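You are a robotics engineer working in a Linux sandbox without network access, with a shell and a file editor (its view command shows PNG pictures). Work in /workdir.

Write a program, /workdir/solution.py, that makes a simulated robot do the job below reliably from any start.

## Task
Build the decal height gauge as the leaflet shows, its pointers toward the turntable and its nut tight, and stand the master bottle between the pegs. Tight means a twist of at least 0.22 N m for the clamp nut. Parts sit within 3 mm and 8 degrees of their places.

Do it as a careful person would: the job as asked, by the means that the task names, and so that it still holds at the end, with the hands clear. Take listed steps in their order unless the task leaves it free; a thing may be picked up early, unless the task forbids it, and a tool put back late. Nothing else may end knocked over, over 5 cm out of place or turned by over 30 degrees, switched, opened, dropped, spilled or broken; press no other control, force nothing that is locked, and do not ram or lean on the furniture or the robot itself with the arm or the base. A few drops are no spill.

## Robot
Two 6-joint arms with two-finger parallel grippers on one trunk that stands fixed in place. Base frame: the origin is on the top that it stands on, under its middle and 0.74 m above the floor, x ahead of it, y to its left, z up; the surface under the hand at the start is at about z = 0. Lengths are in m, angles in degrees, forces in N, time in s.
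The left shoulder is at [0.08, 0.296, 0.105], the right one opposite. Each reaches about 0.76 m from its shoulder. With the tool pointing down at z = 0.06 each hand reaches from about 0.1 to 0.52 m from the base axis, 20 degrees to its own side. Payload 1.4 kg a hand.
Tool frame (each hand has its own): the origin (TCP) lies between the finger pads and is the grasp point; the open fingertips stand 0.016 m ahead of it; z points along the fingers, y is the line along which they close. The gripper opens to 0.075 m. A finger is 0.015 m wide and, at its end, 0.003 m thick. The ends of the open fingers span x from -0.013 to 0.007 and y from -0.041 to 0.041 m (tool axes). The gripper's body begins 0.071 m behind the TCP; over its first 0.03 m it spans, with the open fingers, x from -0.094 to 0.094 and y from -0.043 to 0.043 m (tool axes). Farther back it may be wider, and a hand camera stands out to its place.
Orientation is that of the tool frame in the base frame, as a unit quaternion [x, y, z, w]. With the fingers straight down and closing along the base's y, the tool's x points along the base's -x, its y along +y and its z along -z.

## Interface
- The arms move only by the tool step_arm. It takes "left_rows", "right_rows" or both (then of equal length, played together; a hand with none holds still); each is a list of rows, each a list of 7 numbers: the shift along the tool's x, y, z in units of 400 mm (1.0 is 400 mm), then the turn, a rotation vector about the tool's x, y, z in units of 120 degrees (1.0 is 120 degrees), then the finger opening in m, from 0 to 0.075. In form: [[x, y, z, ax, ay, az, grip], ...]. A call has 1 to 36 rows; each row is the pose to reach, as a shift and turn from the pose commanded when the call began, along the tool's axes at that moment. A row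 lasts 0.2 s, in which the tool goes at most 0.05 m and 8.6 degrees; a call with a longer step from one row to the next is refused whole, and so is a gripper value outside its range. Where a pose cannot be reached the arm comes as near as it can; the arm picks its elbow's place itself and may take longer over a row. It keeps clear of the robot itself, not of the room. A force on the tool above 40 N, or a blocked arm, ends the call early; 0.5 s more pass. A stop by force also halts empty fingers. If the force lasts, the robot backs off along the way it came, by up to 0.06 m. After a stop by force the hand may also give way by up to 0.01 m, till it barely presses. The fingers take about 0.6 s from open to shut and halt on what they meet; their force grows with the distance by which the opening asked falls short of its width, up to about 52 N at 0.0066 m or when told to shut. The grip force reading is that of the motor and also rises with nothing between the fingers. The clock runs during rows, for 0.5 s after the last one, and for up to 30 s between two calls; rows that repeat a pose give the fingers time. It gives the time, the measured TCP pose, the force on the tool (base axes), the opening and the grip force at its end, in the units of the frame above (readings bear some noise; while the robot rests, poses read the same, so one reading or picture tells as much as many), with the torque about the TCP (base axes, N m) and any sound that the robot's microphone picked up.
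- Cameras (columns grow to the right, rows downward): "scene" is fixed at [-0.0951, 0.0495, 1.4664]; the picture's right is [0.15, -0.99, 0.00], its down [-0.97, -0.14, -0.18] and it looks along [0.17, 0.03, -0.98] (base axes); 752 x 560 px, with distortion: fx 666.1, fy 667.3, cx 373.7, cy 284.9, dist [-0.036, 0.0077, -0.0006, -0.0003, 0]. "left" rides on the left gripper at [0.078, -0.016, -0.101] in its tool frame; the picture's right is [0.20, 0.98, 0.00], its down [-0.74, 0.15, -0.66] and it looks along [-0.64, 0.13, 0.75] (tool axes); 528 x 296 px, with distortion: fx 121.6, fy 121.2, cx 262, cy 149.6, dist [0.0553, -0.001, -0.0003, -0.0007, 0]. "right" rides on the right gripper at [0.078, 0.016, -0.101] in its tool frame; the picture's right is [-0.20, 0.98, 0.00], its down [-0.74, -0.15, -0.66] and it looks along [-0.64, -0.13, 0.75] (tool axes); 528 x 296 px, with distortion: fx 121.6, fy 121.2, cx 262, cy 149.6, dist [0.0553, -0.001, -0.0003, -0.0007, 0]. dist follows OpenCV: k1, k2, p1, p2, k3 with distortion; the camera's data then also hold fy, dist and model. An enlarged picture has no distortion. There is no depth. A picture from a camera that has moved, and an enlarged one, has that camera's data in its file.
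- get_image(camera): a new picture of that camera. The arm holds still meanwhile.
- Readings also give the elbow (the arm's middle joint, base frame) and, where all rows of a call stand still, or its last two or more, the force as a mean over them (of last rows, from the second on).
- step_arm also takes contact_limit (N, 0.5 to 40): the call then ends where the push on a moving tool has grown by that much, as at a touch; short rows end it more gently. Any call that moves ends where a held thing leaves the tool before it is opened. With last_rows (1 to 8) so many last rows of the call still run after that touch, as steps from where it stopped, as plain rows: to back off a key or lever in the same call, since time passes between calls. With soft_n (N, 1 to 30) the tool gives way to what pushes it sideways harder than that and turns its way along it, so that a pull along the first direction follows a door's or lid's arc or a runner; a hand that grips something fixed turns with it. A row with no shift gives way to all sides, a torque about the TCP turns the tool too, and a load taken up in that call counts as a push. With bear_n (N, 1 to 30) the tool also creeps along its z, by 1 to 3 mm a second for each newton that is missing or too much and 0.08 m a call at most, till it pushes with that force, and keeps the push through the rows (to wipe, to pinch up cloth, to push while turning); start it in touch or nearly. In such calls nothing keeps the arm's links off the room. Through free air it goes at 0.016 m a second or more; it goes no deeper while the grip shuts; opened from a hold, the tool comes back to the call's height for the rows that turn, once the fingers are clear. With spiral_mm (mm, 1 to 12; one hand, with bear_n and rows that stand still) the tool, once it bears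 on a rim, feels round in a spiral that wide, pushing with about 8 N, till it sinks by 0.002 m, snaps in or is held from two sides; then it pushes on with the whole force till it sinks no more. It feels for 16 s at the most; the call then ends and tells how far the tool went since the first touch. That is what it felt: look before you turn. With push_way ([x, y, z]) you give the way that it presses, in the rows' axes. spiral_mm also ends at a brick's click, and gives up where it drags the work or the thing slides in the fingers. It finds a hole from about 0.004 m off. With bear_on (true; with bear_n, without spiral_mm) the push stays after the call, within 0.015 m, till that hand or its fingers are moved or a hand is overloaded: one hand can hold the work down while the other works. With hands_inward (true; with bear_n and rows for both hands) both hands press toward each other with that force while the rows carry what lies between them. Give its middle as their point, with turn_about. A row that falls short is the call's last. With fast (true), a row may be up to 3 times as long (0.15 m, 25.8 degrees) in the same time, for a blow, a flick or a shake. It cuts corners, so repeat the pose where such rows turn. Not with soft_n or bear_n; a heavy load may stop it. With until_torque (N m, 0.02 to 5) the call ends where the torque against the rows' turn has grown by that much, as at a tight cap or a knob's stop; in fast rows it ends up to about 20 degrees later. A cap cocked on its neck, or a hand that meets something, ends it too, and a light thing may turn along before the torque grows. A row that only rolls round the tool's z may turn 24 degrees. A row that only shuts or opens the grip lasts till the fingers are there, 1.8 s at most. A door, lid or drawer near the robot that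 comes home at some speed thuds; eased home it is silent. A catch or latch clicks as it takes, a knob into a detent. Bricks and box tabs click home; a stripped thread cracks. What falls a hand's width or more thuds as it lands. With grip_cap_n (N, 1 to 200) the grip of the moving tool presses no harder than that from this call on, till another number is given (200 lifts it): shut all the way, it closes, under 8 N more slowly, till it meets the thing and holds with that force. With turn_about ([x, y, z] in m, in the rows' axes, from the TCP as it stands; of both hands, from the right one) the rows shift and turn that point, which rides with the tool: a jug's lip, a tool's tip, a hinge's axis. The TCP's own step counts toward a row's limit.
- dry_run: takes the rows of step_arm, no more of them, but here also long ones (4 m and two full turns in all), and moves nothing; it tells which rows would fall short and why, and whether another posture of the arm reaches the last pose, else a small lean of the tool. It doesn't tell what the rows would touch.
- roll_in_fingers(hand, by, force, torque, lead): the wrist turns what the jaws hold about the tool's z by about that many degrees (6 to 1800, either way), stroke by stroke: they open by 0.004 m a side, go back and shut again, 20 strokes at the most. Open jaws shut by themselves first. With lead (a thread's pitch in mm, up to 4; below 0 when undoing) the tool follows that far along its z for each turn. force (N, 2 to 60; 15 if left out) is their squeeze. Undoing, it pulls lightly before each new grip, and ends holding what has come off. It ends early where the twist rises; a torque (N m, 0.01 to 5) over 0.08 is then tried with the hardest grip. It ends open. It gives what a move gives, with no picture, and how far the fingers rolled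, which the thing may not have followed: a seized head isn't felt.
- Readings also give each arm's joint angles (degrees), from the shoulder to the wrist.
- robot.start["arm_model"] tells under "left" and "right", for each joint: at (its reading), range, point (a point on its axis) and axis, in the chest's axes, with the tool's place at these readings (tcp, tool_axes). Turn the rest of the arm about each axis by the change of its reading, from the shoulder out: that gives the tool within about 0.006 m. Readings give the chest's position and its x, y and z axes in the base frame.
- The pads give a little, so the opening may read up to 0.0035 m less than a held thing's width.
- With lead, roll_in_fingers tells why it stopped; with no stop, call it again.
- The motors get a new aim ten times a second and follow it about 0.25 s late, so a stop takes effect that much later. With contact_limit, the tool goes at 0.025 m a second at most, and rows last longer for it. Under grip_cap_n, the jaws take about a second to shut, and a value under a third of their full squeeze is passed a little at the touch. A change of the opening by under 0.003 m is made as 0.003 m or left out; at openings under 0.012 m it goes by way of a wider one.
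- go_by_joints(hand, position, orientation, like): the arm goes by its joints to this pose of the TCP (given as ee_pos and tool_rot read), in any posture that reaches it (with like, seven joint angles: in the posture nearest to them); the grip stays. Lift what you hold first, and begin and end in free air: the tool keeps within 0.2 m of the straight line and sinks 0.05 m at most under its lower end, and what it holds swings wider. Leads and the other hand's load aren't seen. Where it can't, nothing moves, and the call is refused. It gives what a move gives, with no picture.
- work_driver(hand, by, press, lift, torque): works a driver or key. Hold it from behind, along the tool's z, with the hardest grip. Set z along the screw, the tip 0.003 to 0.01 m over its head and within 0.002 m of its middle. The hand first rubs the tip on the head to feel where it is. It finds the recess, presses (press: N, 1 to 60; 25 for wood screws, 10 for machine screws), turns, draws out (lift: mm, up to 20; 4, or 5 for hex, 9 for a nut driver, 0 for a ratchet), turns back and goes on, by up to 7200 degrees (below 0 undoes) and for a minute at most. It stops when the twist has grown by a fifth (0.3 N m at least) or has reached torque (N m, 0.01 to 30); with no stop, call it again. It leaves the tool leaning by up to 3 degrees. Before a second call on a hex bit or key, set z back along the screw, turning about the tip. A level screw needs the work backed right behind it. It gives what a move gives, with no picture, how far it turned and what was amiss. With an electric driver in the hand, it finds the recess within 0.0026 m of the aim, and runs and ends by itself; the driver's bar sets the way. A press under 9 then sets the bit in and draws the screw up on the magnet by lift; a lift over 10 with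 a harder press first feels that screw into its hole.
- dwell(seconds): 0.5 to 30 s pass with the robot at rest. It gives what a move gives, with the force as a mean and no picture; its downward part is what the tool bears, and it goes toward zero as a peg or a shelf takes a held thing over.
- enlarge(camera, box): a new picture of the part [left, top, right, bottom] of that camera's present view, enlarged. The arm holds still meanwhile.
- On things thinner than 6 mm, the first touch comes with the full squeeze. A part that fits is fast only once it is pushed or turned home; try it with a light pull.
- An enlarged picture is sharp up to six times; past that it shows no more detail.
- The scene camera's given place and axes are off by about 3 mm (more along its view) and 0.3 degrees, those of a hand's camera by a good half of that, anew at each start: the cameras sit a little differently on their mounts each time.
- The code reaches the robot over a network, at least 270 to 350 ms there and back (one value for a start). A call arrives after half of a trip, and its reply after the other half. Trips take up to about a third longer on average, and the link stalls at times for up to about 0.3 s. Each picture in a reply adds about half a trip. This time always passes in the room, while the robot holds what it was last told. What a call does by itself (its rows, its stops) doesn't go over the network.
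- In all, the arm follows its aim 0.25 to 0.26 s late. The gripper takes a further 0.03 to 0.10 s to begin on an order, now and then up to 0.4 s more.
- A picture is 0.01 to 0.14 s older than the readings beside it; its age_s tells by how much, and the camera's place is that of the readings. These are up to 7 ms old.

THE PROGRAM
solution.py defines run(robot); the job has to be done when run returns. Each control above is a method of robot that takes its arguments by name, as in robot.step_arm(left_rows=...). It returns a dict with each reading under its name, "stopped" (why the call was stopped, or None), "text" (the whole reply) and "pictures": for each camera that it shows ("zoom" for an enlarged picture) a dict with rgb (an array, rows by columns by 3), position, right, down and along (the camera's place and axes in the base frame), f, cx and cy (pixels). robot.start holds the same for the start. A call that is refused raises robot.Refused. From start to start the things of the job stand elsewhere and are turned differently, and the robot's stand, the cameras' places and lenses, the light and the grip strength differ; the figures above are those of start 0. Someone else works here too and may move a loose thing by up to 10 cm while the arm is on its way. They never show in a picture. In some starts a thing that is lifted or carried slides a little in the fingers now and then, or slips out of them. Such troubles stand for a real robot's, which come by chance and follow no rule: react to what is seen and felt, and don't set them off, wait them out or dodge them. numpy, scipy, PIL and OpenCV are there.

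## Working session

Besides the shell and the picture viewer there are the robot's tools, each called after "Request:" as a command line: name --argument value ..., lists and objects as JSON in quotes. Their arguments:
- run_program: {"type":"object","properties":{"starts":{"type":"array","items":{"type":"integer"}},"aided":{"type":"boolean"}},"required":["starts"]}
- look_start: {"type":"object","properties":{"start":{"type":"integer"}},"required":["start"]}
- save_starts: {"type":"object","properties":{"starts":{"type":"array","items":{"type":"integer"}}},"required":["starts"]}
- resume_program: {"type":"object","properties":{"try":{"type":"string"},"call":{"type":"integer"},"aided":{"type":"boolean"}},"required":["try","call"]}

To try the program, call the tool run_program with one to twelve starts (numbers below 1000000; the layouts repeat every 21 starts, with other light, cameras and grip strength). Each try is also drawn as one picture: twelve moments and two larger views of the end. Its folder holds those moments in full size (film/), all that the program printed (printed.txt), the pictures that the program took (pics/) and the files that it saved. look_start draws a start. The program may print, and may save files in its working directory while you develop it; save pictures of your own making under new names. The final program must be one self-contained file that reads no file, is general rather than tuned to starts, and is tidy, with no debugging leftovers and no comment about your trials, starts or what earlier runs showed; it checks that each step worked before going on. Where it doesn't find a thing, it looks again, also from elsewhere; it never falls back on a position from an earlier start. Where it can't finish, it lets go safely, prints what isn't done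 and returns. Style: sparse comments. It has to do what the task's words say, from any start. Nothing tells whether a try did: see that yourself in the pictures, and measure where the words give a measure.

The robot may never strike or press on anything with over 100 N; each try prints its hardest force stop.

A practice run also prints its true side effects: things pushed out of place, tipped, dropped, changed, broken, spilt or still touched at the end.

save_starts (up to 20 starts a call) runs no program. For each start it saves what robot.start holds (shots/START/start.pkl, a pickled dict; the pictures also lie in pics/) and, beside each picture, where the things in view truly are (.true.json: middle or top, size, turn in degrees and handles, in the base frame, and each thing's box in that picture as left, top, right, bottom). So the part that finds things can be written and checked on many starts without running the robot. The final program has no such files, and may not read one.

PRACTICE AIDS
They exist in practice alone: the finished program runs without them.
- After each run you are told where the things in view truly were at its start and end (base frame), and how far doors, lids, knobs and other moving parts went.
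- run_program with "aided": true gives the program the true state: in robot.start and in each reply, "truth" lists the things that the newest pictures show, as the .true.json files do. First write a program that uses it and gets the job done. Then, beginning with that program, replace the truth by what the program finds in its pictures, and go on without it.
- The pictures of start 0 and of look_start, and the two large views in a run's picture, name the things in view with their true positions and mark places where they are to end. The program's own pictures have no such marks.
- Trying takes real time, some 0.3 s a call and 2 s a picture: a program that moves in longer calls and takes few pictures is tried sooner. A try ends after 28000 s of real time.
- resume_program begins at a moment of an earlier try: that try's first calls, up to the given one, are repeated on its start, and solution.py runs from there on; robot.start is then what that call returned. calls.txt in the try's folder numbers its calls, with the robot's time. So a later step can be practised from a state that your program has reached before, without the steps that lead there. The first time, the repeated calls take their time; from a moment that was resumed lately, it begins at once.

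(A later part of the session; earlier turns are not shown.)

```bash
cd /workdir; cat src/e_sight.py; cat dev/flip.py
```

```text
from d_model import *
# ---
STACK = [f'{colour} {part}' for colour in SPACERS for part in ('spacer', 'pointer')]
PEGS = [f'peg {k + 1}' for k in range(4)]
ORDER = ['bush', 'bearing', 'cross', *PEGS, 'column', *STACK, 'washer', 'nut', 'bottle']
FIXTURES = ['plate', 'leaflet', 'rack', 'holder']
STORES = {'rack': KINDS['peg'], 'holder': KINDS['column']}
SEEN = 0.42
BENCH = np.array([(-0.6, -0.44), (0.61, 0.37)])  # Its top, seen from the plate that is screwed to it.


Sighting = namedtuple('Sighting', 'score pose fit')


class Sight:
    """Finds things in pictures and keeps track of them."""

    def __init__(self, robot, make_arm):
        self.robot, self.belief, self.dice = robot, Belief(), np.random.default_rng(0)
        self.arms = [make_arm(self.belief, hand, robot) for hand in SIDE]
        self.scene = Camera(self.belief, 'scene', None, robot.start['pictures']['scene'], np.eye(4),
                            spread((3, 3, 6), 0.3))
        self.things = {name: Thing(self.belief, name, name.rstrip(' 1234')) for name in FIXTURES + ORDER}
        self.plate = self.things['plate']

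    def known(self):
        return [thing for thing in self.things.values() if thing.known]

    def screens(self, view, but=None, posed=None):
        shapes = [(thing.kind.shape, thing.pose) for thing in self.known() if thing is not but and not thing.misses]
        balls = [POST]
        for arm in self.arms:
            own = arm.camera is view.camera
            shapes += [pair for pair in arm.finger_poses() if pair[0] is not but or not own] + [(PALM, arm.pose)] * own
            balls.append(np.c_[arm.balls(arm.frames), arm.radii - 0.017 * own][(arm.ball_links < 5) | (not own)])
        balls, eye = np.concatenate(balls), inv(view.camera.pose)
        return Screens([(shape, eye @ T) for shape, T in shapes], apply(eye, balls[:, :3]), balls[:, 3])

    def photo(self, camera, box):
        picture = self.robot.enlarge(camera=camera.name, box=[float(edge) for edge in box])['pictures']['zoom']
        return View(camera, picture['rgb'], picture['f'], (picture['cx'], picture['cy']))

    def panorama(self, camera):
        tile = camera.size / 2.6
        corners = [(camera.size - tile) * [i, j] / 2 for j in range(3) for i in range(3)]
        return stitch([self.photo(camera, [*corner, *corner + tile]) for corner in corners])

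    def expect(self, view, shape, T, S):
        """How the corrections move a shape in the view, and the covariance of what a fit of it will find."""
        eye, S_eye = view.camera.locate()
        A, T = screw(inv(T)) @ (S - S_eye), inv(eye) @ T
        ray = apply(T, shape.middle)
        pixel = norm(ray) / view.f
        flaw = (0.25 * pixel + 0.18 * MM) / shape.radius
        noise = np.diag(np.square(spread(0.08 + 0.15 * pixel / MM, 0.05 + 1.3 * flaw / DEG)))
        noise[:3, :3] += np.outer(*[ray @ T[:3, :3] * (flaw + 0.0005)] * 2)
        about = screw(pose(p=shape.middle))
        return A, A @ self.belief.P @ A.T + about @ noise @ about.T

    @staticmethod
    def measure(view, shape, T, C, screens):
        T = inv(view.camera.pose) @ T
        sway = 3 * math.sqrt(np.trace(C[:3, :3])) + 3 * shape.radius * math.sqrt(np.trace(C[3:, 3:]))
        return fit(view.part(apply(T, shape.middle), 1.3 * shape.radius + sway), shape, T, C, screens)

    def track(self, view, thing, nudged=False):
        """Corrects the belief by what the view shows of a thing. True if seen, False if it should be and is not."""
        shape, (T, S) = thing.kind.shape, thing.locate()
        X = apply(inv(view.camera.pose) @ T, shape.skin)
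        if not view.shows(X).any() or shape.radius * view.f / norm(X.mean(0)) < 9:
            return None
        screens, (A, C) = self.screens(view, thing), self.expect(view, shape, T, S)
        found = self.measure(view, shape, T, C, screens)
        if nudged and found:
            wide = C + (A[:, thing.part] * np.square(thing.play)) @ A[:, thing.part].T
            other = self.measure(view, shape, T, wide, screens)
            if other and other.score > max(found.score - 0.01, SEEN) and evidence(other, wide) > evidence(other, C) + 2:
                thing.loosen(thing.play)
                found, C = other, wide
        view.cache[thing.name] = found
        if found is None or (found.share < 0.25 and found.count < 50):
            return None
        if found.score < SEEN:
            return False if found.share > 0.7 and found.score < (0.36 if nudged else 0.3) else None
        if thing.name == 'leaflet':
            C = C + np.diag(np.square(spread(3, 1)))
        self.belief.update(A, C, found)
        thing.misses = 0
        return True

    def track_fingers(self, view, arm):
        for shape, T in arm.finger_poses():
            A, C = self.expect(view, shape, T, arm.fingers.locate()[1])
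            C += np.diag(np.square(spread((0.3, 0.5, 0.3), 0.4)))
            found = self.measure(view, shape, T, C, self.screens(view, shape))
            view.cache[shape] = found
            if found and found.score > 0.3:
                self.belief.update(A, C, found)

    def register(self, view, arm):
        """Corrects an arm whose camera is degrees off, too far for single things to be tracked."""
        view, (eye, S) = view.shrunk(view.f / 240), view.camera.locate()
        things = [thing for thing in self.known() if not thing.misses and thing is not arm.load]
        poses = inv(eye) @ np.array([thing.pose for thing in things])
        patches = Patches(view, [(Outline(view, thing.kind.shape, T, self.screens(view, thing)), T)
                                 for thing, T in zip(things, poses)])
        if len(patches.X) < 3:
            return
        A = screw(inv(eye)) @ (self.plate.locate()[1] - S)
        C = A @ self.belief.P @ A.T
        wide = C + (A[:, arm.zeros] * np.square(arm.ZEROS)) @ A[:, arm.zeros].T
        (motion, score), (other, wide_score) = patches.best(C, self.dice), patches.best(wide, self.dice)
        gains = np.bincount(patches.owners, patches.scores(other) - patches.scores(motion), len(things))
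        gains = np.minimum(gains, [99 if thing.name in ('plate', 'rack', 'holder') else 2.5 for thing in things])
        if min(wide_score - score, gains.sum()) > 6:
            self.belief.loosen(arm.zeros, arm.ZEROS)
            motion, C = other, wide
        if np.trace(C[3:, 3:]) > DEG ** 2:
            self.belief.update(A, C, Fit(motion, patches.information, patches.information @ motion, 1, 1, 1))

    def track_all(self, view, focus=()):
        """Tracks all that the view shows; tells for each thing in focus whether it was seen."""
        if view.camera.parent and view.f < 2.9 * view.camera.focal[0] and self.plate.known:
            self.register(view, view.camera.parent)
        for thing in sorted(self.known(), key=lambda thing: (thing is not self.plate, -thing.kind.shape.radius)):
            seen = None if thing in focus or thing.misses else self.track(view, thing)
            ray = thing.middle - view.camera.pose[:3, 3]
            if seen is False and thing.witness is not None:
                thing.refuted.append(thing.middle)
                thing.known = False
            elif seen is False and thing.name in ORDER and thing.parent is None:
                thing.misses = int(view.camera is self.scene or norm(ray) < 0.2)
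            elif seen and thing.witness is not None and norm(np.cross(thing.middle - thing.witness, ray)) > 0.1 * norm(ray):
                thing.witness = None
        return [self.track(view, thing, True) for thing in focus]

    def on_bench(self, points, border=0.0):
        if not self.plate.known:
            return np.ones(points.shape[:-1], bool)
        xy = apply(inv(self.plate.pose), points)[..., :2]
        return ((xy > BENCH[0] + border) & (xy < BENCH[1] - border)).all(-1)

    def learn_bench(self, view):
        """Takes the commonest colour of the top ahead of the robot as the camera's colour of the bench."""
        points = ground((0.28, 0), (0.26, 0.5), 0.015, 0).reshape(-1, 3)
        X = apply(inv(view.camera.pose), points[self.on_bench(points, 0.03)])
        X = X[view.shows(X)]
        X = X[~self.screens(view).hide(X)] if len(X) else X
        if len(X) > 150:
            logs = view.logs_at(X[None])[0]
            tints = logs[:, ::2] - logs[:, 1:2]
            alike = norm(tints[::8, None] - tints) < 0.03
            greenish = (tints[::8] < 0.02).all(1) & (logs[::8, 1] > np.percentile(logs[:, 1], 90) - 0.7)
            view.camera.bench = np.median(logs[alike[(alike.sum(1) * greenish).argmax()]], 0)

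    def floor_under(self, thing, rest, point):
        """The height at which a thing rests that stands or lies there; the rack has holes for the pegs."""
        for name, height in (('rack', 3 * MM if thing.name in PEGS and rest[2, 2] > 0.9 else 14 * MM), ('plate', 12 * MM)):
            under = self.things[name]
            if under.known and clearance(point * [1, 1, 0] + [0, 0, MM], under.pose, under.kind.solids) < 0:
                return height
        return 0.0

    def crowded(self, thing, T):
        """Whether the thing would stand within another one."""
        shape = thing.kind.shape
        points = apply(T, shape.middle + 0.8 * (shape.skin - shape.middle))
        return any((clearance(points, other.pose, other.kind.solids) < -MM).mean() > 0.12 for other in self.known()
                   if other is not thing and not other.misses and STORES.get(other.name) is not thing.kind)

    def seeds(self, view, thing, height, screens, near, reach):
        """Places at that height where a patch of the thing's colour shows."""
        size = thing.kind.spot_size
        points = ground(near, (reach + size,) * 2, size / 5, height)
        X = apply(inv(view.camera.pose), points)
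        image = likeness(view.logs_at(X) - view.camera.bench, thing.kind.colour) * view.shows(X)
        image = cv2.GaussianBlur(image, (0, 0), 2.8)
        beside = [cv2.warpAffine(image, np.c_[np.eye(2), 11 * turns(2, k * math.pi / 4)[:2, 0]], image.shape[::-1],
                                 borderMode=cv2.BORDER_REPLICATE) for k in range(8)]
        patches = image - np.sort(beside, 0)[-3]
        peaks = (patches > 0.1) & (patches >= cv2.dilate(patches, np.ones((9, 9))))
        points, X, patches = points[peaks], X[peaks], patches[peaks]
        free = self.on_bench(points, -0.01 - 0.2 * height) & (size * view.f > 7 * norm(X))
        free[free] = ~screens.hide(X[free])
        for other in self.known():
            if other is not thing and other.name in ORDER and not other.misses:
                free &= clearance(points, other.pose, other.kind.solids) > 0
        return points[free][np.argsort(-patches[free])]

    def guesses(self, view, thing, rest, screens, near, reach):
        kind, eye = thing.kind, view.camera.pose
        middle = apply(rest, kind.spot if rest[2, 2] > 0.9 else kind.shape.middle)
        folds = kind.folds if abs(rest[2, 2]) > 0.9 else 1
        corners = apply(rest, kind.shape.a) - middle
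        span = norm(corners[:, :2]).max()
        for point in self.seeds(view, thing, middle[2], screens, near, reach)[:12 if folds == 1 else 32]:
            X, slack = apply(inv(eye), point), max(0.6 * kind.spot_size, min(0.6 * span, 0.05))
            part = view.part(X, 1.1 * norm(corners).max() + slack, 400)
            scale = part.f / norm(X)
            count = math.ceil(min(span * scale * 1.2, 90) / folds) if folds else 1
            tries = []
            for yaw in np.arange(count) / count * 2 * math.pi / max(folds, 1):
                stand = spin(yaw) @ shift(*-middle) @ rest
                score, moved_by = slide_fit(part, kind, inv(eye) @ shift(*point) @ stand, int(slack * scale + 4))
                tries.append((score, yaw, tuple(moved_by), stand))
            for score, yaw, moved_by, stand in sorted(tries, reverse=True)[:3]:
                ray = eye[:3, :3] @ part.rays(part.pixels(X) + moved_by)
                height = middle[2] + self.floor_under(thing, rest, point)
                yield score, shift(*eye[:3, 3] + ray * (height - eye[2, 3]) / ray[2]) @ stand

    def judge(self, view, thing, T, screens, stuck=False):
        """How well a thing at about that pose explains the view, that pose, and its fit."""
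        shape, (eye, S) = thing.kind.shape, view.camera.locate()
        middle, skew = apply(T, shape.middle), math.sqrt(np.trace(S[3:] @ self.belief.P @ S[3:].T) / 3)
        C = np.diag(np.square(spread((1, 1, 2), 5) if stuck else spread((3, 3, 0.1), (skew / DEG, skew / DEG, 5))))
        C[:3, :3] += np.outer(*[skew * (middle - eye[:3, 3])] * 2)
        about = screw(inv(T) @ shift(*middle))
        part = view.part(apply(inv(eye), middle), 1.3 * shape.radius + 0.012, 500)
        found = fit(part, shape, inv(eye) @ T, about @ C @ about.T, screens)
        if found is None or found.share < 0.4 or sum(norm(middle - place) < 0.015 for place in thing.refuted) > 1:
            return Sighting(0.0, T, found)
        fitted = T @ twist(found.motion)
        skin = facing(shape, inv(eye) @ fitted)
        skin = skin[view.shows(skin) & ~screens.hide(skin)]
        if len(skin) < 8 or (self.crowded(thing, fitted) and not stuck) or not self.on_bench(middle, -0.01):
            return Sighting(0.0, T, found)
        colour = likeness(view.logs_at(skin[None]) - view.camera.bench, thing.kind.colour).mean()
        return Sighting(found.score * min(1.0, 0.4 + colour) * min(1.0, 0.45 + 0.65 * found.share) * (colour > 0.25), T, found)

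    def search(self, view, thing, rests, near=(0.2, 0), reach=0.85):
        screens = self.screens(view, thing)
        guesses = [guess for rest in rests for guess in self.guesses(view, thing, rest, screens, near, reach)]
        judged = [self.judge(view, thing, T, screens) for score, T in sorted(guesses, key=lambda pair: -pair[0])[:12]]
        return max(judged, key=lambda sighting: sighting.score, default=Sighting(0.0, None, None))

    def settle(self, thing, T, mm):
        """Takes a thing as resting loose at that pose, to within so many millimetres."""
        tilt = 0.15 if abs(T[2, 2]) > 0.99 else 1.0
        yaw = mm / 2 if thing.kind.folds or abs(T[2, 2]) < 0.9 else 0
        thing.attach(None, T, spread((mm, mm, 0.3 + tilt / 2), (tilt, tilt, yaw)), apply(T, thing.kind.shape.middle))
        thing.known, thing.placed, thing.misses, thing.witness = True, False, 0, None
        thing.play = spread((4, 4, 1), (0, 0, 6 * bool(yaw)))

    def find(self, view, thing, lying, near=(0.2, 0), reach=0.85):
        """Searches a view for a thing and takes it in; tells how clearly it shows."""
        best = self.search(view, thing, thing.kind.rests[:1], near, reach)
        if lying and best.score < 0.6 and thing.kind.rests[1:]:
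            other = self.search(view, thing, thing.kind.rests[1:], near, reach)
            best = other if other.score > max(best.score + 0.08, lying) else best
        if thing is self.plate and best.score:
            other = self.judge(view, thing, best.pose @ spin(math.pi), self.screens(view, thing))
            worse, best = sorted([best, other], key=lambda sighting: sighting.score)
            if best.score < worse.score + 0.06:
                return 0.0
        if best.score < 0.48:
            return 0.0
        self.settle(thing, best.pose, 30)
        self.belief.update(*self.expect(view, thing.kind.shape, *thing.locate()), best.fit)
        for other in self.known() if thing.name in FIXTURES else ():
            if other.name in ORDER and other.parent is None and clearance(other.middle, thing.pose, thing.kind.solids) < 0.01:
                other.known = False
        return best.score


def ground(near, reach, cell, height):
    return np.stack(np.meshgrid(*[c + np.arange(-r, r, cell) for c, r in zip(near, reach)], [height]), -1)[:, :, 0]
from ck import *
import json, cv2, types
POSTS=Shape(moved(lathe([(0, 12), (6, 12), (6, 32.4), (4.4, 34), (0, 34)], 24), shift(SPINDLE)), moved(tube(18, 8.3, 12, 32, 0, 1.2, 4), shift(SOCKET)))
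def pic(path):
    d = json.load(open(path[:-4] + '.json')); d['rgb'] = cv2.imread(path)[..., ::-1].copy(); return d
def items(p):
    with open(p,'rb') as f:
        while True:
            try: yield pickle.load(f)
            except Exception: return
def one(d):
    W=load(os.path.basename(d)+'/ck_*bush*'); pics=sorted(glob.glob(d+'/pics/*_zoom.png'), key=lambda p:int(os.path.basename(p).split('_')[0])); out=[]; mv=list(items(d+'/moves.pkl')); last=0
    n0=int(os.path.basename(glob.glob(d+'/ck_*bush*')[0]).split('_')[1])
    for e in items(d+'/views.pkl'):
        if e['n']>n0: break
        k=e['k']; pano=k-last==9; last=k
        if 'plate' not in e['poses'] or not pano: continue
        for a in W.arms:
            m=[m for m in mv if m['hand']==a.hand and m['n']<=e['n']]; a.q=m[-1]['q'] if m else a.joints_of(W.robot.start)
        cam={'scene':W.scene,'left':W.arms[0].camera,'right':W.arms[1].camera}[e['cam']]; par=cam.parent
        cam.attach(par, (inv(par.pose) if par else np.eye(4))@e['eye'], np.zeros(6))
        ps=[pic(p) for p in pics[k-9:k]]
        v=stitch([View(cam,p['rgb'],p['f'],(p['cx'],p['cy'])) for p in ps])
        W.plate.attach(None,e['poses']['plate'],np.zeros(6))
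        C=np.diag(np.square(spread(1.5,0.5)))
        f=[W.measure(v,POSTS,W.plate.pose@spin(t),C,W.screens(v,W.plate)) for t in (0,math.pi)]
        if all(f): out.append(f"{e['cam'][0]}{f[0].score:.2f}-{f[1].score:.2f}/{min(f[0].share,f[1].share):.1f}")
    return d[14:]+' '+' '.join(out)
from multiprocessing import Pool
ds=[d for d in sorted(glob.glob('/workdir/runs/04[25]_*')) if glob.glob(d+'/ck_*bush*')]
with Pool(2) as p:
    for l in p.imap(one,ds): print(l,flush=True)
```

```bash
cd /workdir; cat src/k_nut.py; cat src/b_shapes.py; cat dev/w.py
```

```text
from j_build import *
# ---
TWIST = 0.42  # N m beyond the joints' friction; well over what counts as tight.
NUT_GAP = 0.052


class Fitter(Builder):
    """Screws the nut down. The wrist cannot stand upright that high, so the whole hand swings about the stud."""

    def widest_swing(self, nut):
        """The arm, its grasp and the turns about the stud, clockwise, of the longest free stroke."""
        yaws, swings = np.arange(360, -360, -6) * DEG, []
        for arm in self.arms:
            room = Room(self, arm, alone=True)
            for (hold, tilt), tool in grasps(nut.kind, np.eye(4)).items():
                angles = arm.solve(self.home.at(0.01) @ spin(yaws) @ tool)
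                free = (arm.leeway(angles) > 5 * DEG) & (np.abs(angles[:, 4]) < 60 * DEG) & (0 < tilt < 55 * DEG)
                if free.any():
                    free[free] = room.gaps(angles[free], NUT_GAP, None, True) > 0.003
                steps = np.flatnonzero(free)
                stroke = max(np.split(steps, np.flatnonzero(np.diff(steps) > 1) + 1), key=len)
                if len(stroke) > 7:
                    swings.append((len(stroke) - 15 * norm(nut.middle - arm.origin[:3, 3]) - 3 * tilt, arm, tool, yaws[stroke]))
        if not swings:
            raise Trouble('no hand can turn the nut')
        return max(swings, key=lambda swing: swing[0])[1:]

    @staticmethod
    def twist_on(arm):
        """The clockwise torque about the stud that the motors read."""
        force, torque = (np.array(arm.reply[arm.hand + key]) for key in ('_force', '_ft_torque'))
        return torque[2] - np.cross(arm.pose[:3, :3] @ PAD, force)[2]

    def tighten(self):
        nut, heights, idle = self.things['nut'], [], []
        arm, tool, yaws = self.widest_swing(nut)

        def poses(yaw, above=0.0):
            return self.home.at(self.home.height_of(nut.pose) + above) @ spin(yaw) @ tool @ inv(arm.fingers.local)

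        def turned():
            return middle + wrap(yaw_of(inv(self.home.at(0) @ spin(middle)) @ arm.fingers.pose @ inv(tool)))

        def swing(to, grip, press=0.0, **options):
            shares = np.linspace(0, 1, int(abs(to - turned()) / (6.2 * DEG)) + 2)
            return arm.sweep(arm.solve(poses(turned() + (to - turned()) * shares, -press * shares)), grip, **options)

        def measure():
            nut.loosen(spread((0.1, 0.1, 0.7), (0.3, 0.3, 0)))
            if self.look(arm, [nut], nut.middle - [0, 0, 0.005], 0.03)[0]:
                heights.append(self.home.height_of(nut.pose))

        def inch_on():
            """Turns on in small steps; True once the twist is reached."""
            friction = np.clip(np.median(idle), 0.08, 0.25) if idle else 0.15
            for yaw in np.arange(turned() - 4 * DEG, yaws[-1], -4 * DEG):
                arm.play(arm.aims_for(arm.solve(poses(np.full(2, yaw)))))
                if self.twist_on(arm) > friction + TWIST:
                    return True
            return False

        middle, arm.span = yaws.mean(), nut.kind.grips[0].width
        self.park(arm.other, arm.solve(poses(yaws[::3], 0.02)))
        self.travel(arm, arm.solve(poses(middle, 0.025)), NUT_GAP)
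        self.look(arm, [nut], nut.middle, 0.05)
        arm.exit = poses(middle, 0.025)
        arm.glide(poses(middle))
        for stroke in range(20 + int(4 * math.pi * THREAD / 0.00125 / np.ptp(yaws))):
            swing(yaws[0], NUT_GAP)
            measure()
            stalled = len(heights) > 3 and heights[-4] - heights[-1] < 0.3 * MM
            free = swing(yaws[-1], 0.0, 0.005 if stalled else 0.002, until_torque=0.25)
            if not arm.holds:
                raise Trouble('the fingers missed the nut')
            if free:
                idle.append(self.twist_on(arm))
            elif inch_on():
                if self.home.height_of(nut.pose) < 1.5 * MM:
                    break
                swing(yaws[0], 0.0)
        else:
            raise Trouble('the nut does not come tight')
        twist = self.twist_on(arm)
        # Tightening drags the column and its pointers to the end of their play; this brings them back.
        swing(turned() + 3.5 * DEG, 0.0)
        arm.set_grip(NUT_GAP)
        swing(middle, NUT_GAP)
        self.leave(arm)
        self.tight = True
        print(f'nut tightened; the motors read {twist:.2f} N m')

    def clamp(self):
        for attempt in range(3):
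            try:
                return self.tighten()
            except Trouble as trouble:
                print(trouble)
                for arm in self.arms:
                    if arm.exit is not None:
                        arm.set_grip(NUT_GAP)
                        self.leave(arm)
        raise Defeat('the nut could not be tightened')

    def build(self):
        if not self.plate.known:
            self.get_ready()
            self.calibrate()
            self.survey([self.things[name] for name in ORDER + ['leaflet']])
        for name in ORDER:
            if name == 'bottle' and not self.tight:
                self.clamp()
            if not self.things[name].placed:
                self.fit_part(self.things[name])

    def stand_back(self):
        for arm in self.arms:
            try:
                self.leave(arm)
                if arm.load:
                    self.put_down(arm)
            except Trouble as trouble:
                print(trouble)
            if not arm.load and self.plate.known:
                self.park(arm)


def run(robot):
    fitter = Fitter(robot)
    try:
        fitter.build()
    except (Trouble, Defeat, robot.Refused) as trouble:
        print(trouble)
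    fitter.stand_back()
    undone = [name for name in ORDER if not fitter.things[name].placed] + ['tightening the nut'] * (not fitter.tight)
    print('not done: ' + ', '.join(undone) if undone else 'done')
from a_kin import *
# ---
# Shapes, in mm. A part's origin is on its axis, at its foot.

def lathe(profile, n=32):
    """Faces swept by a (radius, height) outline that runs outward, upward, then inward; n = 4 gives a square."""
    angles = (np.arange(n + 1) + 0.5) * 2 * math.pi / n
    ring = np.stack([np.cos(angles), np.sin(angles)], 1) * (math.sqrt(2) if n == 4 else 1)
    faces = []
    for (r0, z0), (r1, z1) in zip(profile, profile[1:]):
        for u, v in zip(ring, ring[1:]):
            quad = [(*(v * r0), z0), (*(v * r1), z1), (*(u * r1), z1), (*(u * r0), z0)]
            faces.append(np.array(quad[:3] if r0 == 0 else quad[:2] + quad[3:] if r1 == 0 else quad))
    return faces


def tube(outer, inner, z0, z1, cut_out, cut_in, n=32):
    profile = [(inner + cut_in, z0), (outer - cut_out, z0), (outer, z0 + cut_out), (outer, z1 - cut_out),
               (outer - cut_out, z1), (inner + cut_in, z1), (inner, z1 - cut_in), (inner, z0 + cut_in),
               (inner + cut_in, z0)]
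    return lathe([p for p, q in zip(profile, [None] + profile) if p != q], n)


def loft(rings):
    rings = [np.array(ring, float) for ring in rings]
    walls = [np.array([a[i - 1], a[i], b[i], b[i - 1]]) for a, b in zip(rings, rings[1:]) for i in range(len(a))]
    return walls + [rings[-1], rings[0][::-1]]


def prism(outline, z0, z1):
    return loft([[(x, y, z) for x, y in outline] for z in (z0, z1)])


def block(x0, x1, y0, y1, z0, z1):
    return prism([(x0, y0), (x1, y0), (x1, y1), (x0, y1)], z0, z1)


def moved(faces, T):
    return [apply(T, f) for f in faces]


class Shape:
    """Faces that hide what lies behind them, edges that may show in a picture, and points spread over the skin."""

    def __init__(self, *bodies, marks=()):
        triangles, edges = [], []
        for k, faces in enumerate(bodies + tuple(marks)):
            shared = {}
            for f in faces:
                normal = np.cross(f, np.roll(f, -1, 0)).sum(0)
                if k < len(bodies):
                    triangles += [f[[0, i, i + 1]] for i in range(1, len(f) - 1)]
                corners = [tuple(p) for p in np.round(f, 3) + 0.0]
                for a, b in zip(corners, corners[1:] + corners[:1]):
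                    shared.setdefault((min(a, b), max(a, b)), []).append(normal / norm(normal))
            edges += [[a, b, *n] for (a, b), n in shared.items() if len(n) == 2 and n[0] @ n[1] < 0.9999]
        edges = np.array(edges)
        self.triangles = V = np.array(triangles) * MM
        self.a, self.b, self.n0, self.n1 = edges[:, 0] * MM, edges[:, 1] * MM, edges[:, 2], edges[:, 3]
        self.bend = np.arccos(np.clip((self.n0 * self.n1).sum(1), -1, 1))
        self.low, self.high = V.min((0, 1)), V.max((0, 1))
        self.middle = (self.low + self.high) / 2
        self.radius = norm(V - self.middle).max()
        area = np.cross(V[:, 1] - V[:, 0], V[:, 2] - V[:, 0])
        dice = np.random.default_rng(0)
        k = np.searchsorted(np.cumsum(norm(area)), (np.arange(240) + 0.5) / 240 * norm(area).sum())
        self.skin = (V[k] * dice.dirichlet([2, 2, 2], len(k))[..., None]).sum(1)
        self.skin_normals = area[k] / norm(area[k])[:, None]


def box(x0, x1, y0, y1, z0, z1):
    return (x0 + x1) / 2, (y0 + y1) / 2, (z0 + z1) / 2, (x1 - x0) / 2, (y1 - y0) / 2, (z1 - z0) / 2, 0


def drum(r, z0, z1, x=0):
    return x, 0, (z0 + z1) / 2, r, r, (z1 - z0) / 2, 1


Grip = namedtuple('Grip', 'ahead z heading width awkward')


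def grip(width, z, heading=0, ahead=0, awkward=False):
    return Grip(ahead * MM, z * MM, heading * DEG, width * MM, awkward)


class Kind:
    """A sort of thing: its look, a spot that shows well, rough solids, symmetry (0 folds: round), rests and grips."""

    def __init__(self, shape, colour, spot, solids, folds=0, two_sided=False, rests=(), grips=(), floor=0, weight=0.2):
        self.shape, self.colour, self.folds, self.two_sided = shape, colour, folds, two_sided
        self.spot, self.spot_size = np.array(spot[:3]) * MM, spot[3] * MM
        self.solids = np.array(solids, float) * ([MM] * 6 + [1])
        self.height = shape.high[2]
        self.rests = [np.eye(4)] + [shift(z=z * MM) @ spin(tip * DEG, axis) @ shift(z=-at * MM)
                                    for axis, tip, at, z in rests]
        self.grips, self.floor, self.weight = grips, floor * MM, weight


def ring(colour, outer, inner, height, cut_out=0.5, cut_in=1.0, marks=()):
    return Kind(Shape(tube(outer, inner, 0, height, cut_out, cut_in), marks=marks), colour, (0, 0, 0.6 * height, 1.2 * outer),
                [drum(outer, 0, height)], 0, True, [(1, 90, height / 2, outer)],
                [grip(2 * outer, min(height - 6, 0.65 * height))])


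SPINDLE, SOCKET, PEG_CIRCLE = 40, -68, 43
SPACERS = {'yellow': 16, 'green': 28, 'orange': 46, 'purple': 20}
QUARTERS = spin(np.arange(4) * math.pi / 2)


def make_kinds():
    slab = loft([[(x * (110 - cut), y * (70 - cut), z) for x, y in ((-1, -1), (1, -1), (1, 1), (-1, 1))]
                 for cut, z in ((0, 0.6), (0, 11.2), (0.8, 12))])
    screw_head = lathe([(0, 0), (4.6, 0), (4.6, 0.3), (0, 0.31)], 16)
    plate = Shape(slab, moved(lathe([(0, 0), (6, 0), (6, 32.4), (4.4, 34), (0, 34)], 24), shift(SPINDLE)),
                  moved(tube(18, 8.3, -2, 32, 0, 1.2, 4), shift(SOCKET)),
                  marks=[moved(screw_head, shift(x, y, 12.6)) for x in (-98, 98) for y in (-58, 58)])
    hole = moved(lathe([(5.8, 14), (4.9, 14.01), (4.3, 13.4), (4.3, 12)], 16), shift(PEG_CIRCLE))
    spoke = [(20.2, -11, 0), (55, -11, 0), (55, 0, 0), (55, 11, 0), (20.2, 11, 0), (18.6, 13.5, 0), (16.3, 16.3, 0), (13.5, 18.6, 0)]
    star = apply(QUARTERS, spoke).reshape(-1, 3)
    bore = star / norm(star)[:, None]
    rings = (11.4 * bore, star, star + 14 * EZ, 11.4 * bore + 14 * EZ, 10.4 * bore + 13 * EZ, 10.4 * bore + EZ, 11.4 * bore)
    cross = Shape(loft(rings)[:-2], marks=[moved(hole, T) for T in QUARTERS])
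    peg = Shape(lathe([(0, 0), (3, 0), (4, 1), (4, 11), (7, 11), (7, 22.6), (4.5, 27), (0, 27)], 24))
    column = Shape(lathe([(0, 0), (6.8, 0), (8, 1.2), (8, 20)], 4), lathe([(0, 19), (15, 19), (15, 24), (0, 24)]),
                   lathe([(6, 23), (6, 177), (4, 181), (0, 181)], 4),
                   lathe([(4, 180), (4, 204.8), (2.8, 206), (0, 206)], 24))
    pointer = Shape(tube(15, 6.35, 0, 12, 0, 1.5, 4), prism([(14, -8.2), (54, -3), (64, 0), (54, 3), (14, 8.2)], 3, 9))
    nut = Shape(lathe([(4.9, 0), (9.3, 0), (9.3, 6.2), (17.7, 6.2), (17.7, 20), (4.9, 20), (4.9, 0)]))
    bottle = Shape(lathe([(0, 0), (31.5, 0), (33.3, 3), (35.6, 40), (39.7, 120), (40.6, 148), (39.3, 160), (35.3, 168),
                          (31, 171.7), (26, 174.3), (16.6, 178.3), (16.6, 207.5), (0, 207.5)], 40))
    lean = spin(-60.7 * DEG, 0)
    leaflet = Shape(moved(block(-210, 210, -308, 0, -2, 0), lean), marks=[moved(block(-191, -83, -85, -13, 0, 0.1), lean)])
    leaflet.skin = apply(lean, [(x, y, 0) for x in (-186, -175, -165, -92) for y in range(-78, -15, 6)]) * MM
    leaflet.skin_normals = np.tile(lean[:3, 2], (len(leaflet.skin), 1))
    kinds = {
        'plate': Kind(plate, 'blue', (0, 0, 12, 80), [box(-110, 110, -70, 70, 0, 12), drum(6, 0, 34, SPINDLE),
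                                      box(SOCKET - 18, SOCKET + 18, -18, 18, 0, 32)], 1),
        'leaflet': Kind(leaflet, 'blue', (-137, -24, 43, 55), [box(-210, 210, -200, -z * 151 / 269, z, z + 15) for z in range(0, 270, 15)], 1),
        'rack': Kind(Shape(block(-95, 95, -20, 20, 0, 14)), 'wood', (0, 0, 14, 50), [box(-95, 95, -20, 20, 0, 14)], 2),
        'holder': Kind(Shape(block(-40, 40, -25, 25, 0, 5), tube(20, 8.4, -2, 26, 0, 1.5, 4)), 'wood',
                       (0, 0, 12, 32), [box(-40, 40, -25, 25, 0, 6), box(-20, 20, -20, 20, 0, 26)], 2),
        'bottle': Kind(bottle, 'red', (0, 0, 130, 55), [drum(36, 0, 45), drum(40.6, 45, 168), drum(33, 168, 176), drum(16.6, 176, 208)],
                       rests=[(1, 87.1, 100, 38.6)], grips=[grip(33, 190)], floor=179, weight=3.9),
        'bush': ring('bronze', 10, 6.4, 22, 0.8, 0.8),
        'bearing': ring('steel', 22, 10.4, 11, marks=[lathe([(21, 3.85), (22, 3.85), (22, 7.15), (21, 7.15)])]),
        'cross': Kind(cross, 'black', (0, 0, 12, 40), [drum(23, 0, 14), box(-55, 55, -11, 11, 0, 14), box(-11, 11, -55, 55, 0, 14)], 4,
                      grips=[grip(52, 7, 45), grip(22, 7, 0, -42, True)]),
        'peg': Kind(peg, 'white', (0, 0, 20, 9), [drum(4, 0, 11), drum(7, 11, 27)], rests=[(1, 90, 13.5, 7), (1, 180, 0, 27)],
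                    grips=[grip(14, 18)], floor=11),
        'column': Kind(column, 'mirror', (0, 0, 24, 16), [box(-8, 8, -8, 8, 0, 19), drum(15, 19, 24), box(-6, 6, -6, 6, 24, 181),
                                         drum(4, 181, 206)], 4, rests=[(1, 93.3, 103, 10.3)], weight=1.1,
                       grips=[grip(12, z) for z in (163, 140, 110)] + [grip(8, 197, a, 0, True) for a in (0, 30, 60)]),
        'washer': ring('steel', 15, 4.6, 9),
        'nut': Kind(nut, 'black', (0, 0, 16, 20), [drum(10, 0, 6), drum(18, 6, 20)], rests=[(1, 90, 13, 17.6), (1, 180, 0, 20)],
                    grips=[grip(36, 14)], floor=2)}
    for colour, height in SPACERS.items():
        kinds[colour + ' spacer'] = ring(colour, 13, 9.05, height)
        kinds[colour + ' pointer'] = Kind(pointer, colour, (10, 0, 9, 22), [box(-15, 15, -15, 15, 0, 12), box(15, 40, -8, 8, 3, 9),
                                                            box(40, 64, -5, 5, 3, 9)], 1, True, [(0, 90, 6, 15)],
                                          [grip(30, 6, a) for a in (0, 180)] + [grip(30, 6, a, -16, True) for a in (90, -90)])
    return kinds


KINDS = make_kinds()

# Cuts through a finger, in the tool's frame: z, from x, to x, inner y, outer y.
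FINGER = np.array([(-61, -76, 5.9, 4.5, 25), (-42.6, -58, 5.9, 3.3, 20.3), (-12.5, -30, 5.9, 1.2, 7.55),
                   (0.4, -17.4, 5.9, 0.15, 5.3), (14.8, -4.8, 5.9, 0.25, 2.75)])
FINGER_RINGS = np.array([[(x0, y0, z), (x1, y0, z), (x1, y1, z), (x0, y1, z)] for z, x0, x1, y0, y1 in FINGER])
FINGERS = {side: Shape(loft(FINGER_RINGS[:, ::side] * [1, side, 1])) for side in (1, -1)}
PALM = Shape(block(-95, 8, -43, 43, -85, -59))


def clearance(points, T, solids):
    """How far each point lies from the nearest of the solids that stand at T; below zero within them."""
    d = np.abs(apply(inv(T), points)[..., None, :] - solids[:, :3])
    d[..., :2] = np.where(solids[:, 6:] > 0, norm(d[..., :2])[..., None] * [1, 0], d[..., :2])
    d -= solids[:, 3:6]
    return (norm(np.maximum(d, 0)) + np.minimum(d.max(-1), 0)).min(-1)
import os, pickle, glob, time, traceback, types
STOP = None
KN = {'bronze bush': 'bush', 'thrust bearing': 'bearing', 'turntable cross': 'cross', 'centring peg': 'peg', 'square column': 'column',
      'thick washer': 'washer', 'clamp nut': 'nut', 'master bottle': 'bottle'}
np.set_printoptions(precision=1, suppress=True, linewidth=200)


class Spy:
    k = 0

    def __init__(self, robot):
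        self.r, self.start, self.Refused, self.n, self.t, self.truth = robot, robot.start, robot.Refused, 0, robot.start['time_s'], None

    def __getattr__(self, name):
        def call(**kw):
            self.n += 1
            r = getattr(self.r, name)(**kw)
            self.t = r.get('time_s', self.t)
            if r.get('pictures'): self.truth = r.get('truth'); self.k += 1
            odd = [l for l in r['text'].split('\n') if 'sound' in l.lower() or 'reach' in l or 'heard' in l]
            if r.get('stopped') or odd: LOG('  !!', name, r.get('stopped'), odd)
            return r
        return call


def LOG(*a):
    with open('log.txt', 'a') as f: print(f'{SPY.n:4d} {SPY.t:6.1f}', *a, file=f)


_print = print
def print(*a, **k):
    _print(*a, **k)
    if not k: LOG('** ', *a)


def overlay(W, view):
    im = np.ascontiguousarray(view.rgb[..., ::-1]); eye = inv(view.camera.pose)
    for t in W.known():
        f = view.cache.get(t.name)
        if f is None: continue
        o = Outline(view, t.kind.shape, eye @ t.pose, W.screens(view, t))
        for p in view.pixels(apply(eye @ t.pose, o.P))[::2]:
            cv2.circle(im, tuple(np.round(p * 16).astype(int).tolist()), 6, (0, 255, 255) if f.score >= SEEN else (0, 0, 255), -1, cv2.LINE_AA, 4)
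    return im


class Dev(Fitter):
    def twist_on(self, arm):
        r = arm.reply; n = inv(self.home.at(0)) @ arm.pose @ shift(*PAD); tw = Fitter.twist_on(arm)
        LOG(f'  nut h {self.home.height_of(self.things["nut"].pose) * 1000:.2f} pad', n[:3, 3] * 1000, f'yaw {math.atan2(n[1, 1], n[0, 1]) / DEG:.1f} gap {arm.gap * 1000:.1f} tw {tw:.2f}')
        return tw

    def clamp(self):
        self.save('clamp'); LOG('== clamp'); super().clamp()

    def frames(self):
        out = {'scene': self.scene, **self.things}
        for a in self.arms: out.update({a.hand + 'root': a.root, a.hand + 'cam': a.camera, a.hand + 'fing': a.fingers, a.hand: a})
        return out

    def save(self, tag):
        F = self.frames(); names = {id(v): k for k, v in F.items()}; st = {}
        for k, f in F.items():
            d = {n: v for n, v in vars(f).items() if n not in ('belief', 'robot', 'other', 'kind', 'cached', 'camera', 'fingers', 'root', 'reply')}
            for n in ('parent', 'load'):
                if d.get(n) is not None: d[n] = names[id(d[n])]
            st[k] = d
        start = {k: v for k, v in self.first.items() if k != 'pictures'}
        start['pictures'] = {k: {**p, 'rgb': p['rgb'].shape} for k, p in self.first['pictures'].items()}
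        pickle.dump(dict(st=st, tight=self.tight, x=self.belief.x, P=self.belief.P.astype(np.float64), start=start, n=SPY.n), open(f'ck_{SPY.n:04d}_{tag.replace(" ", "_")}.pkl', 'wb'))

    def restore(self, ck):
        self.tight = ck.get('tight', False); F = self.frames(); self.belief.x, self.belief.P = ck['x'], ck['P']
        for k, d in ck['st'].items():
            for n, v in d.items():
                if n in ('low', 'high', 'ball_links', 'ball_places', 'radii'): continue
                setattr(F[k], n, F[v] if n in ('parent', 'load') and v is not None else v)

    def true_pose(self, thing):
        best = None
        for t in SPY.truth or ():
            if KN.get(t['name'], t['name']) == thing.name.rstrip(' 1234'):
                yaw = t['yaw'] * DEG; p = np.array([*t['centre'][:2], t['foot_top_z'][0]])
                if 'pointer' in thing.name: yaw += np.pi; p[:2] -= 0.0245 * np.array([np.cos(yaw), np.sin(yaw)])
                if thing.name == 'cross': yaw += np.pi / 4
                if best is None or norm(p - thing.pose[:3, 3]) < norm(best[0] - thing.pose[:3, 3]): best = p, yaw, t['tilt']
        return best

    def track_all(self, view, focus=()):
        t0 = time.process_time(); dbt = self.doubtful(); out = super().track_all(view, focus); txt = []
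        txt += [f'{t.name} DROPPED' for t in dbt if not t.known] + [f'{t.name} sure' for t in dbt if t.known and t.witness is None]
        for t in self.known():
            f = view.cache.get(t.name)
            if f is not None and (t in focus or t is self.plate or (f.score < SEEN and f.share > 0.5)):
                tp = self.true_pose(t); e = ''
                if tp is not None and t in focus: e = f' e={(t.pose[:3, 3] - tp[0]) * 1000}' + (f'y{wrap(yaw_of(t.pose) - tp[1], 2 * np.pi / t.kind.folds) / DEG:.1f}' if t.kind.folds else '') + f't{tp[2]:.0f}'
                txt.append(f'{t.name} {f.score:.2f}/{f.share:.1f}{e}')
        fs = [view.cache[s].score for s in FINGERS.values() if view.cache.get(s)]
        LOG(f'    see {view.camera.name} z{view.f / view.camera.focal[0]:.1f}', '; '.join(txt), f'fing {np.round(fs, 2).tolist()}' if fs else '', f'{time.process_time() - t0:.1f}s')
        with open('views.pkl', 'ab') as f: pickle.dump(dict(n=SPY.n, k=SPY.k, cam=view.camera.name, f=view.f, centre=view.centre, eye=view.camera.pose, poses={t.name: t.pose for t in self.known()}, truth=SPY.truth, arms=[(a.fingers.pose, a.gap) for a in self.arms]), f)
        os.makedirs('ov', exist_ok=True); cv2.imwrite(f'ov/{SPY.n:04d}.jpg', overlay(self, view), [1, 88])
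        return out

    def find(self, view, thing, *a):
        ok = super().find(view, thing, *a)
        if ok: LOG('    found', thing.name, thing.pose[:3, 3] * 1000, f'up {thing.pose[2, 2]:.1f} score {ok:.2f}')
        return ok

    def fit_part(self, thing):
        self.save(thing.name); LOG('==', thing.name)
        if thing.name == STOP: raise Trouble('dev stop')
        return super().fit_part(thing)

    def pick(self, thing, move):
        LOG(f' pick {thing.name} {move.arm.hand} grip {thing.kind.grips.index(move.grip)} tilt {math.acos(-(thing.pose @ move.pick.tool)[2, 2]) / DEG:.0f} slant {norm(rotvec(move.pick.slant[:3, :3])) / DEG:.0f} cost {move.cost:.1f} short {move.place.short * 1000:.0f}', 'relay' * (move.station.parent is None))
        return super().pick(thing, move)

    def draw_near(self, thing, pull):
        LOG(f' pull {thing.name} {pull.arm.hand} cost {pull.cost:.1f}', pull.way * 1000); return super().draw_near(thing, pull)

    def next_step(self, thing):
        t0 = time.process_time()
        try: return super().next_step(thing)
        finally: LOG(f'  planned in {time.process_time() - t0:.1f}s')

    def take_hold(self, arm, thing, stance):
        super().take_hold(arm, thing, stance); d = thing.local @ stance.tool
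        LOG(f'  held gap {arm.gap * 1000:.1f} off', (apply(d, PAD) - PAD) * 1000, rotvec(d[:3, :3]) / DEG)

    def sink(self, arm, station, turn, height):
        m = inv(station.at(0) @ turn) @ arm.load.pose; ok = super().sink(arm, station, turn, height); n = inv(station.at(0) @ turn) @ arm.load.pose
        LOG(f'  sink to {height * 1000:.1f}: from', m[:3, 3] * 1000, rotvec(m[:3, :3]) / DEG, 'got', n[:3, 3] * 1000, rotvec(n[:3, :3]) / DEG, ok, 'F', arm.reply[arm.hand + '_force'])
        return ok

    def travel(self, arm, angles, grip=None):
        t0 = time.process_time()
        super().travel(arm, angles, grip); LOG(f'  travel {arm.hand}', arm.q / DEG, f'{time.process_time() - t0:.1f}s')


_glide = Arm.glide
def glide(self, T, speed=0.035, free=True, fine=False):
    ok = _glide(self, T, speed, free, fine); d = inv(T) @ self.pose
    if free or not self.load: LOG('   glide err', (self.pose - T)[:3, 3] * 1000, f'{norm(rotvec(d[:3, :3])) / DEG:.1f} pay {self.payload:.1f} droop', self.droop / DEG, 'F', self.reply[self.hand + '_force'])
    return ok
Arm.glide = glide


_play = Arm.play
def play(self, aims, grip=None, **o):
    q0, a0 = self.q.copy(), self.aim.copy(); ok = _play(self, aims, grip, **o)
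    with open('moves.pkl', 'ab') as f: pickle.dump(dict(n=SPY.n, hand=self.hand, q0=q0, a0=a0, aims=np.array(aims), q=self.q, pay=self.payload, held=bool(self.load), ok=ok, F=self.reply[self.hand + '_force'], M=self.reply[self.hand + '_ft_torque']), f)
    return ok
Arm.play = play
def run(robot):
    global SPY
    SPY = Spy(robot); ck = None
    if os.path.exists('/workdir/resume.txt') and robot.start['time_s'] > 0:
        ck = pickle.load(open(glob.glob('/workdir/runs/' + open('/workdir/resume.txt').read().strip())[0], 'rb'))
        for p in ck['start']['pictures'].values(): p['rgb'] = np.zeros(p['rgb'], np.uint8)
        SPY.start, SPY.n = ck['start'], ck['n']
    W = Dev(SPY); W.first = SPY.start
    if ck:
        W.restore(ck)
        for a in W.arms: a.sure = False; a.droop = np.array([0, 0.2, 0.2, 0, 0, 0]) * DEG
    try:
        W.build(); print('DONE')
    except Exception as e:
        LOG(traceback.format_exc()); print(repr(e))
    W.save('end')
    W.stand_back()
```

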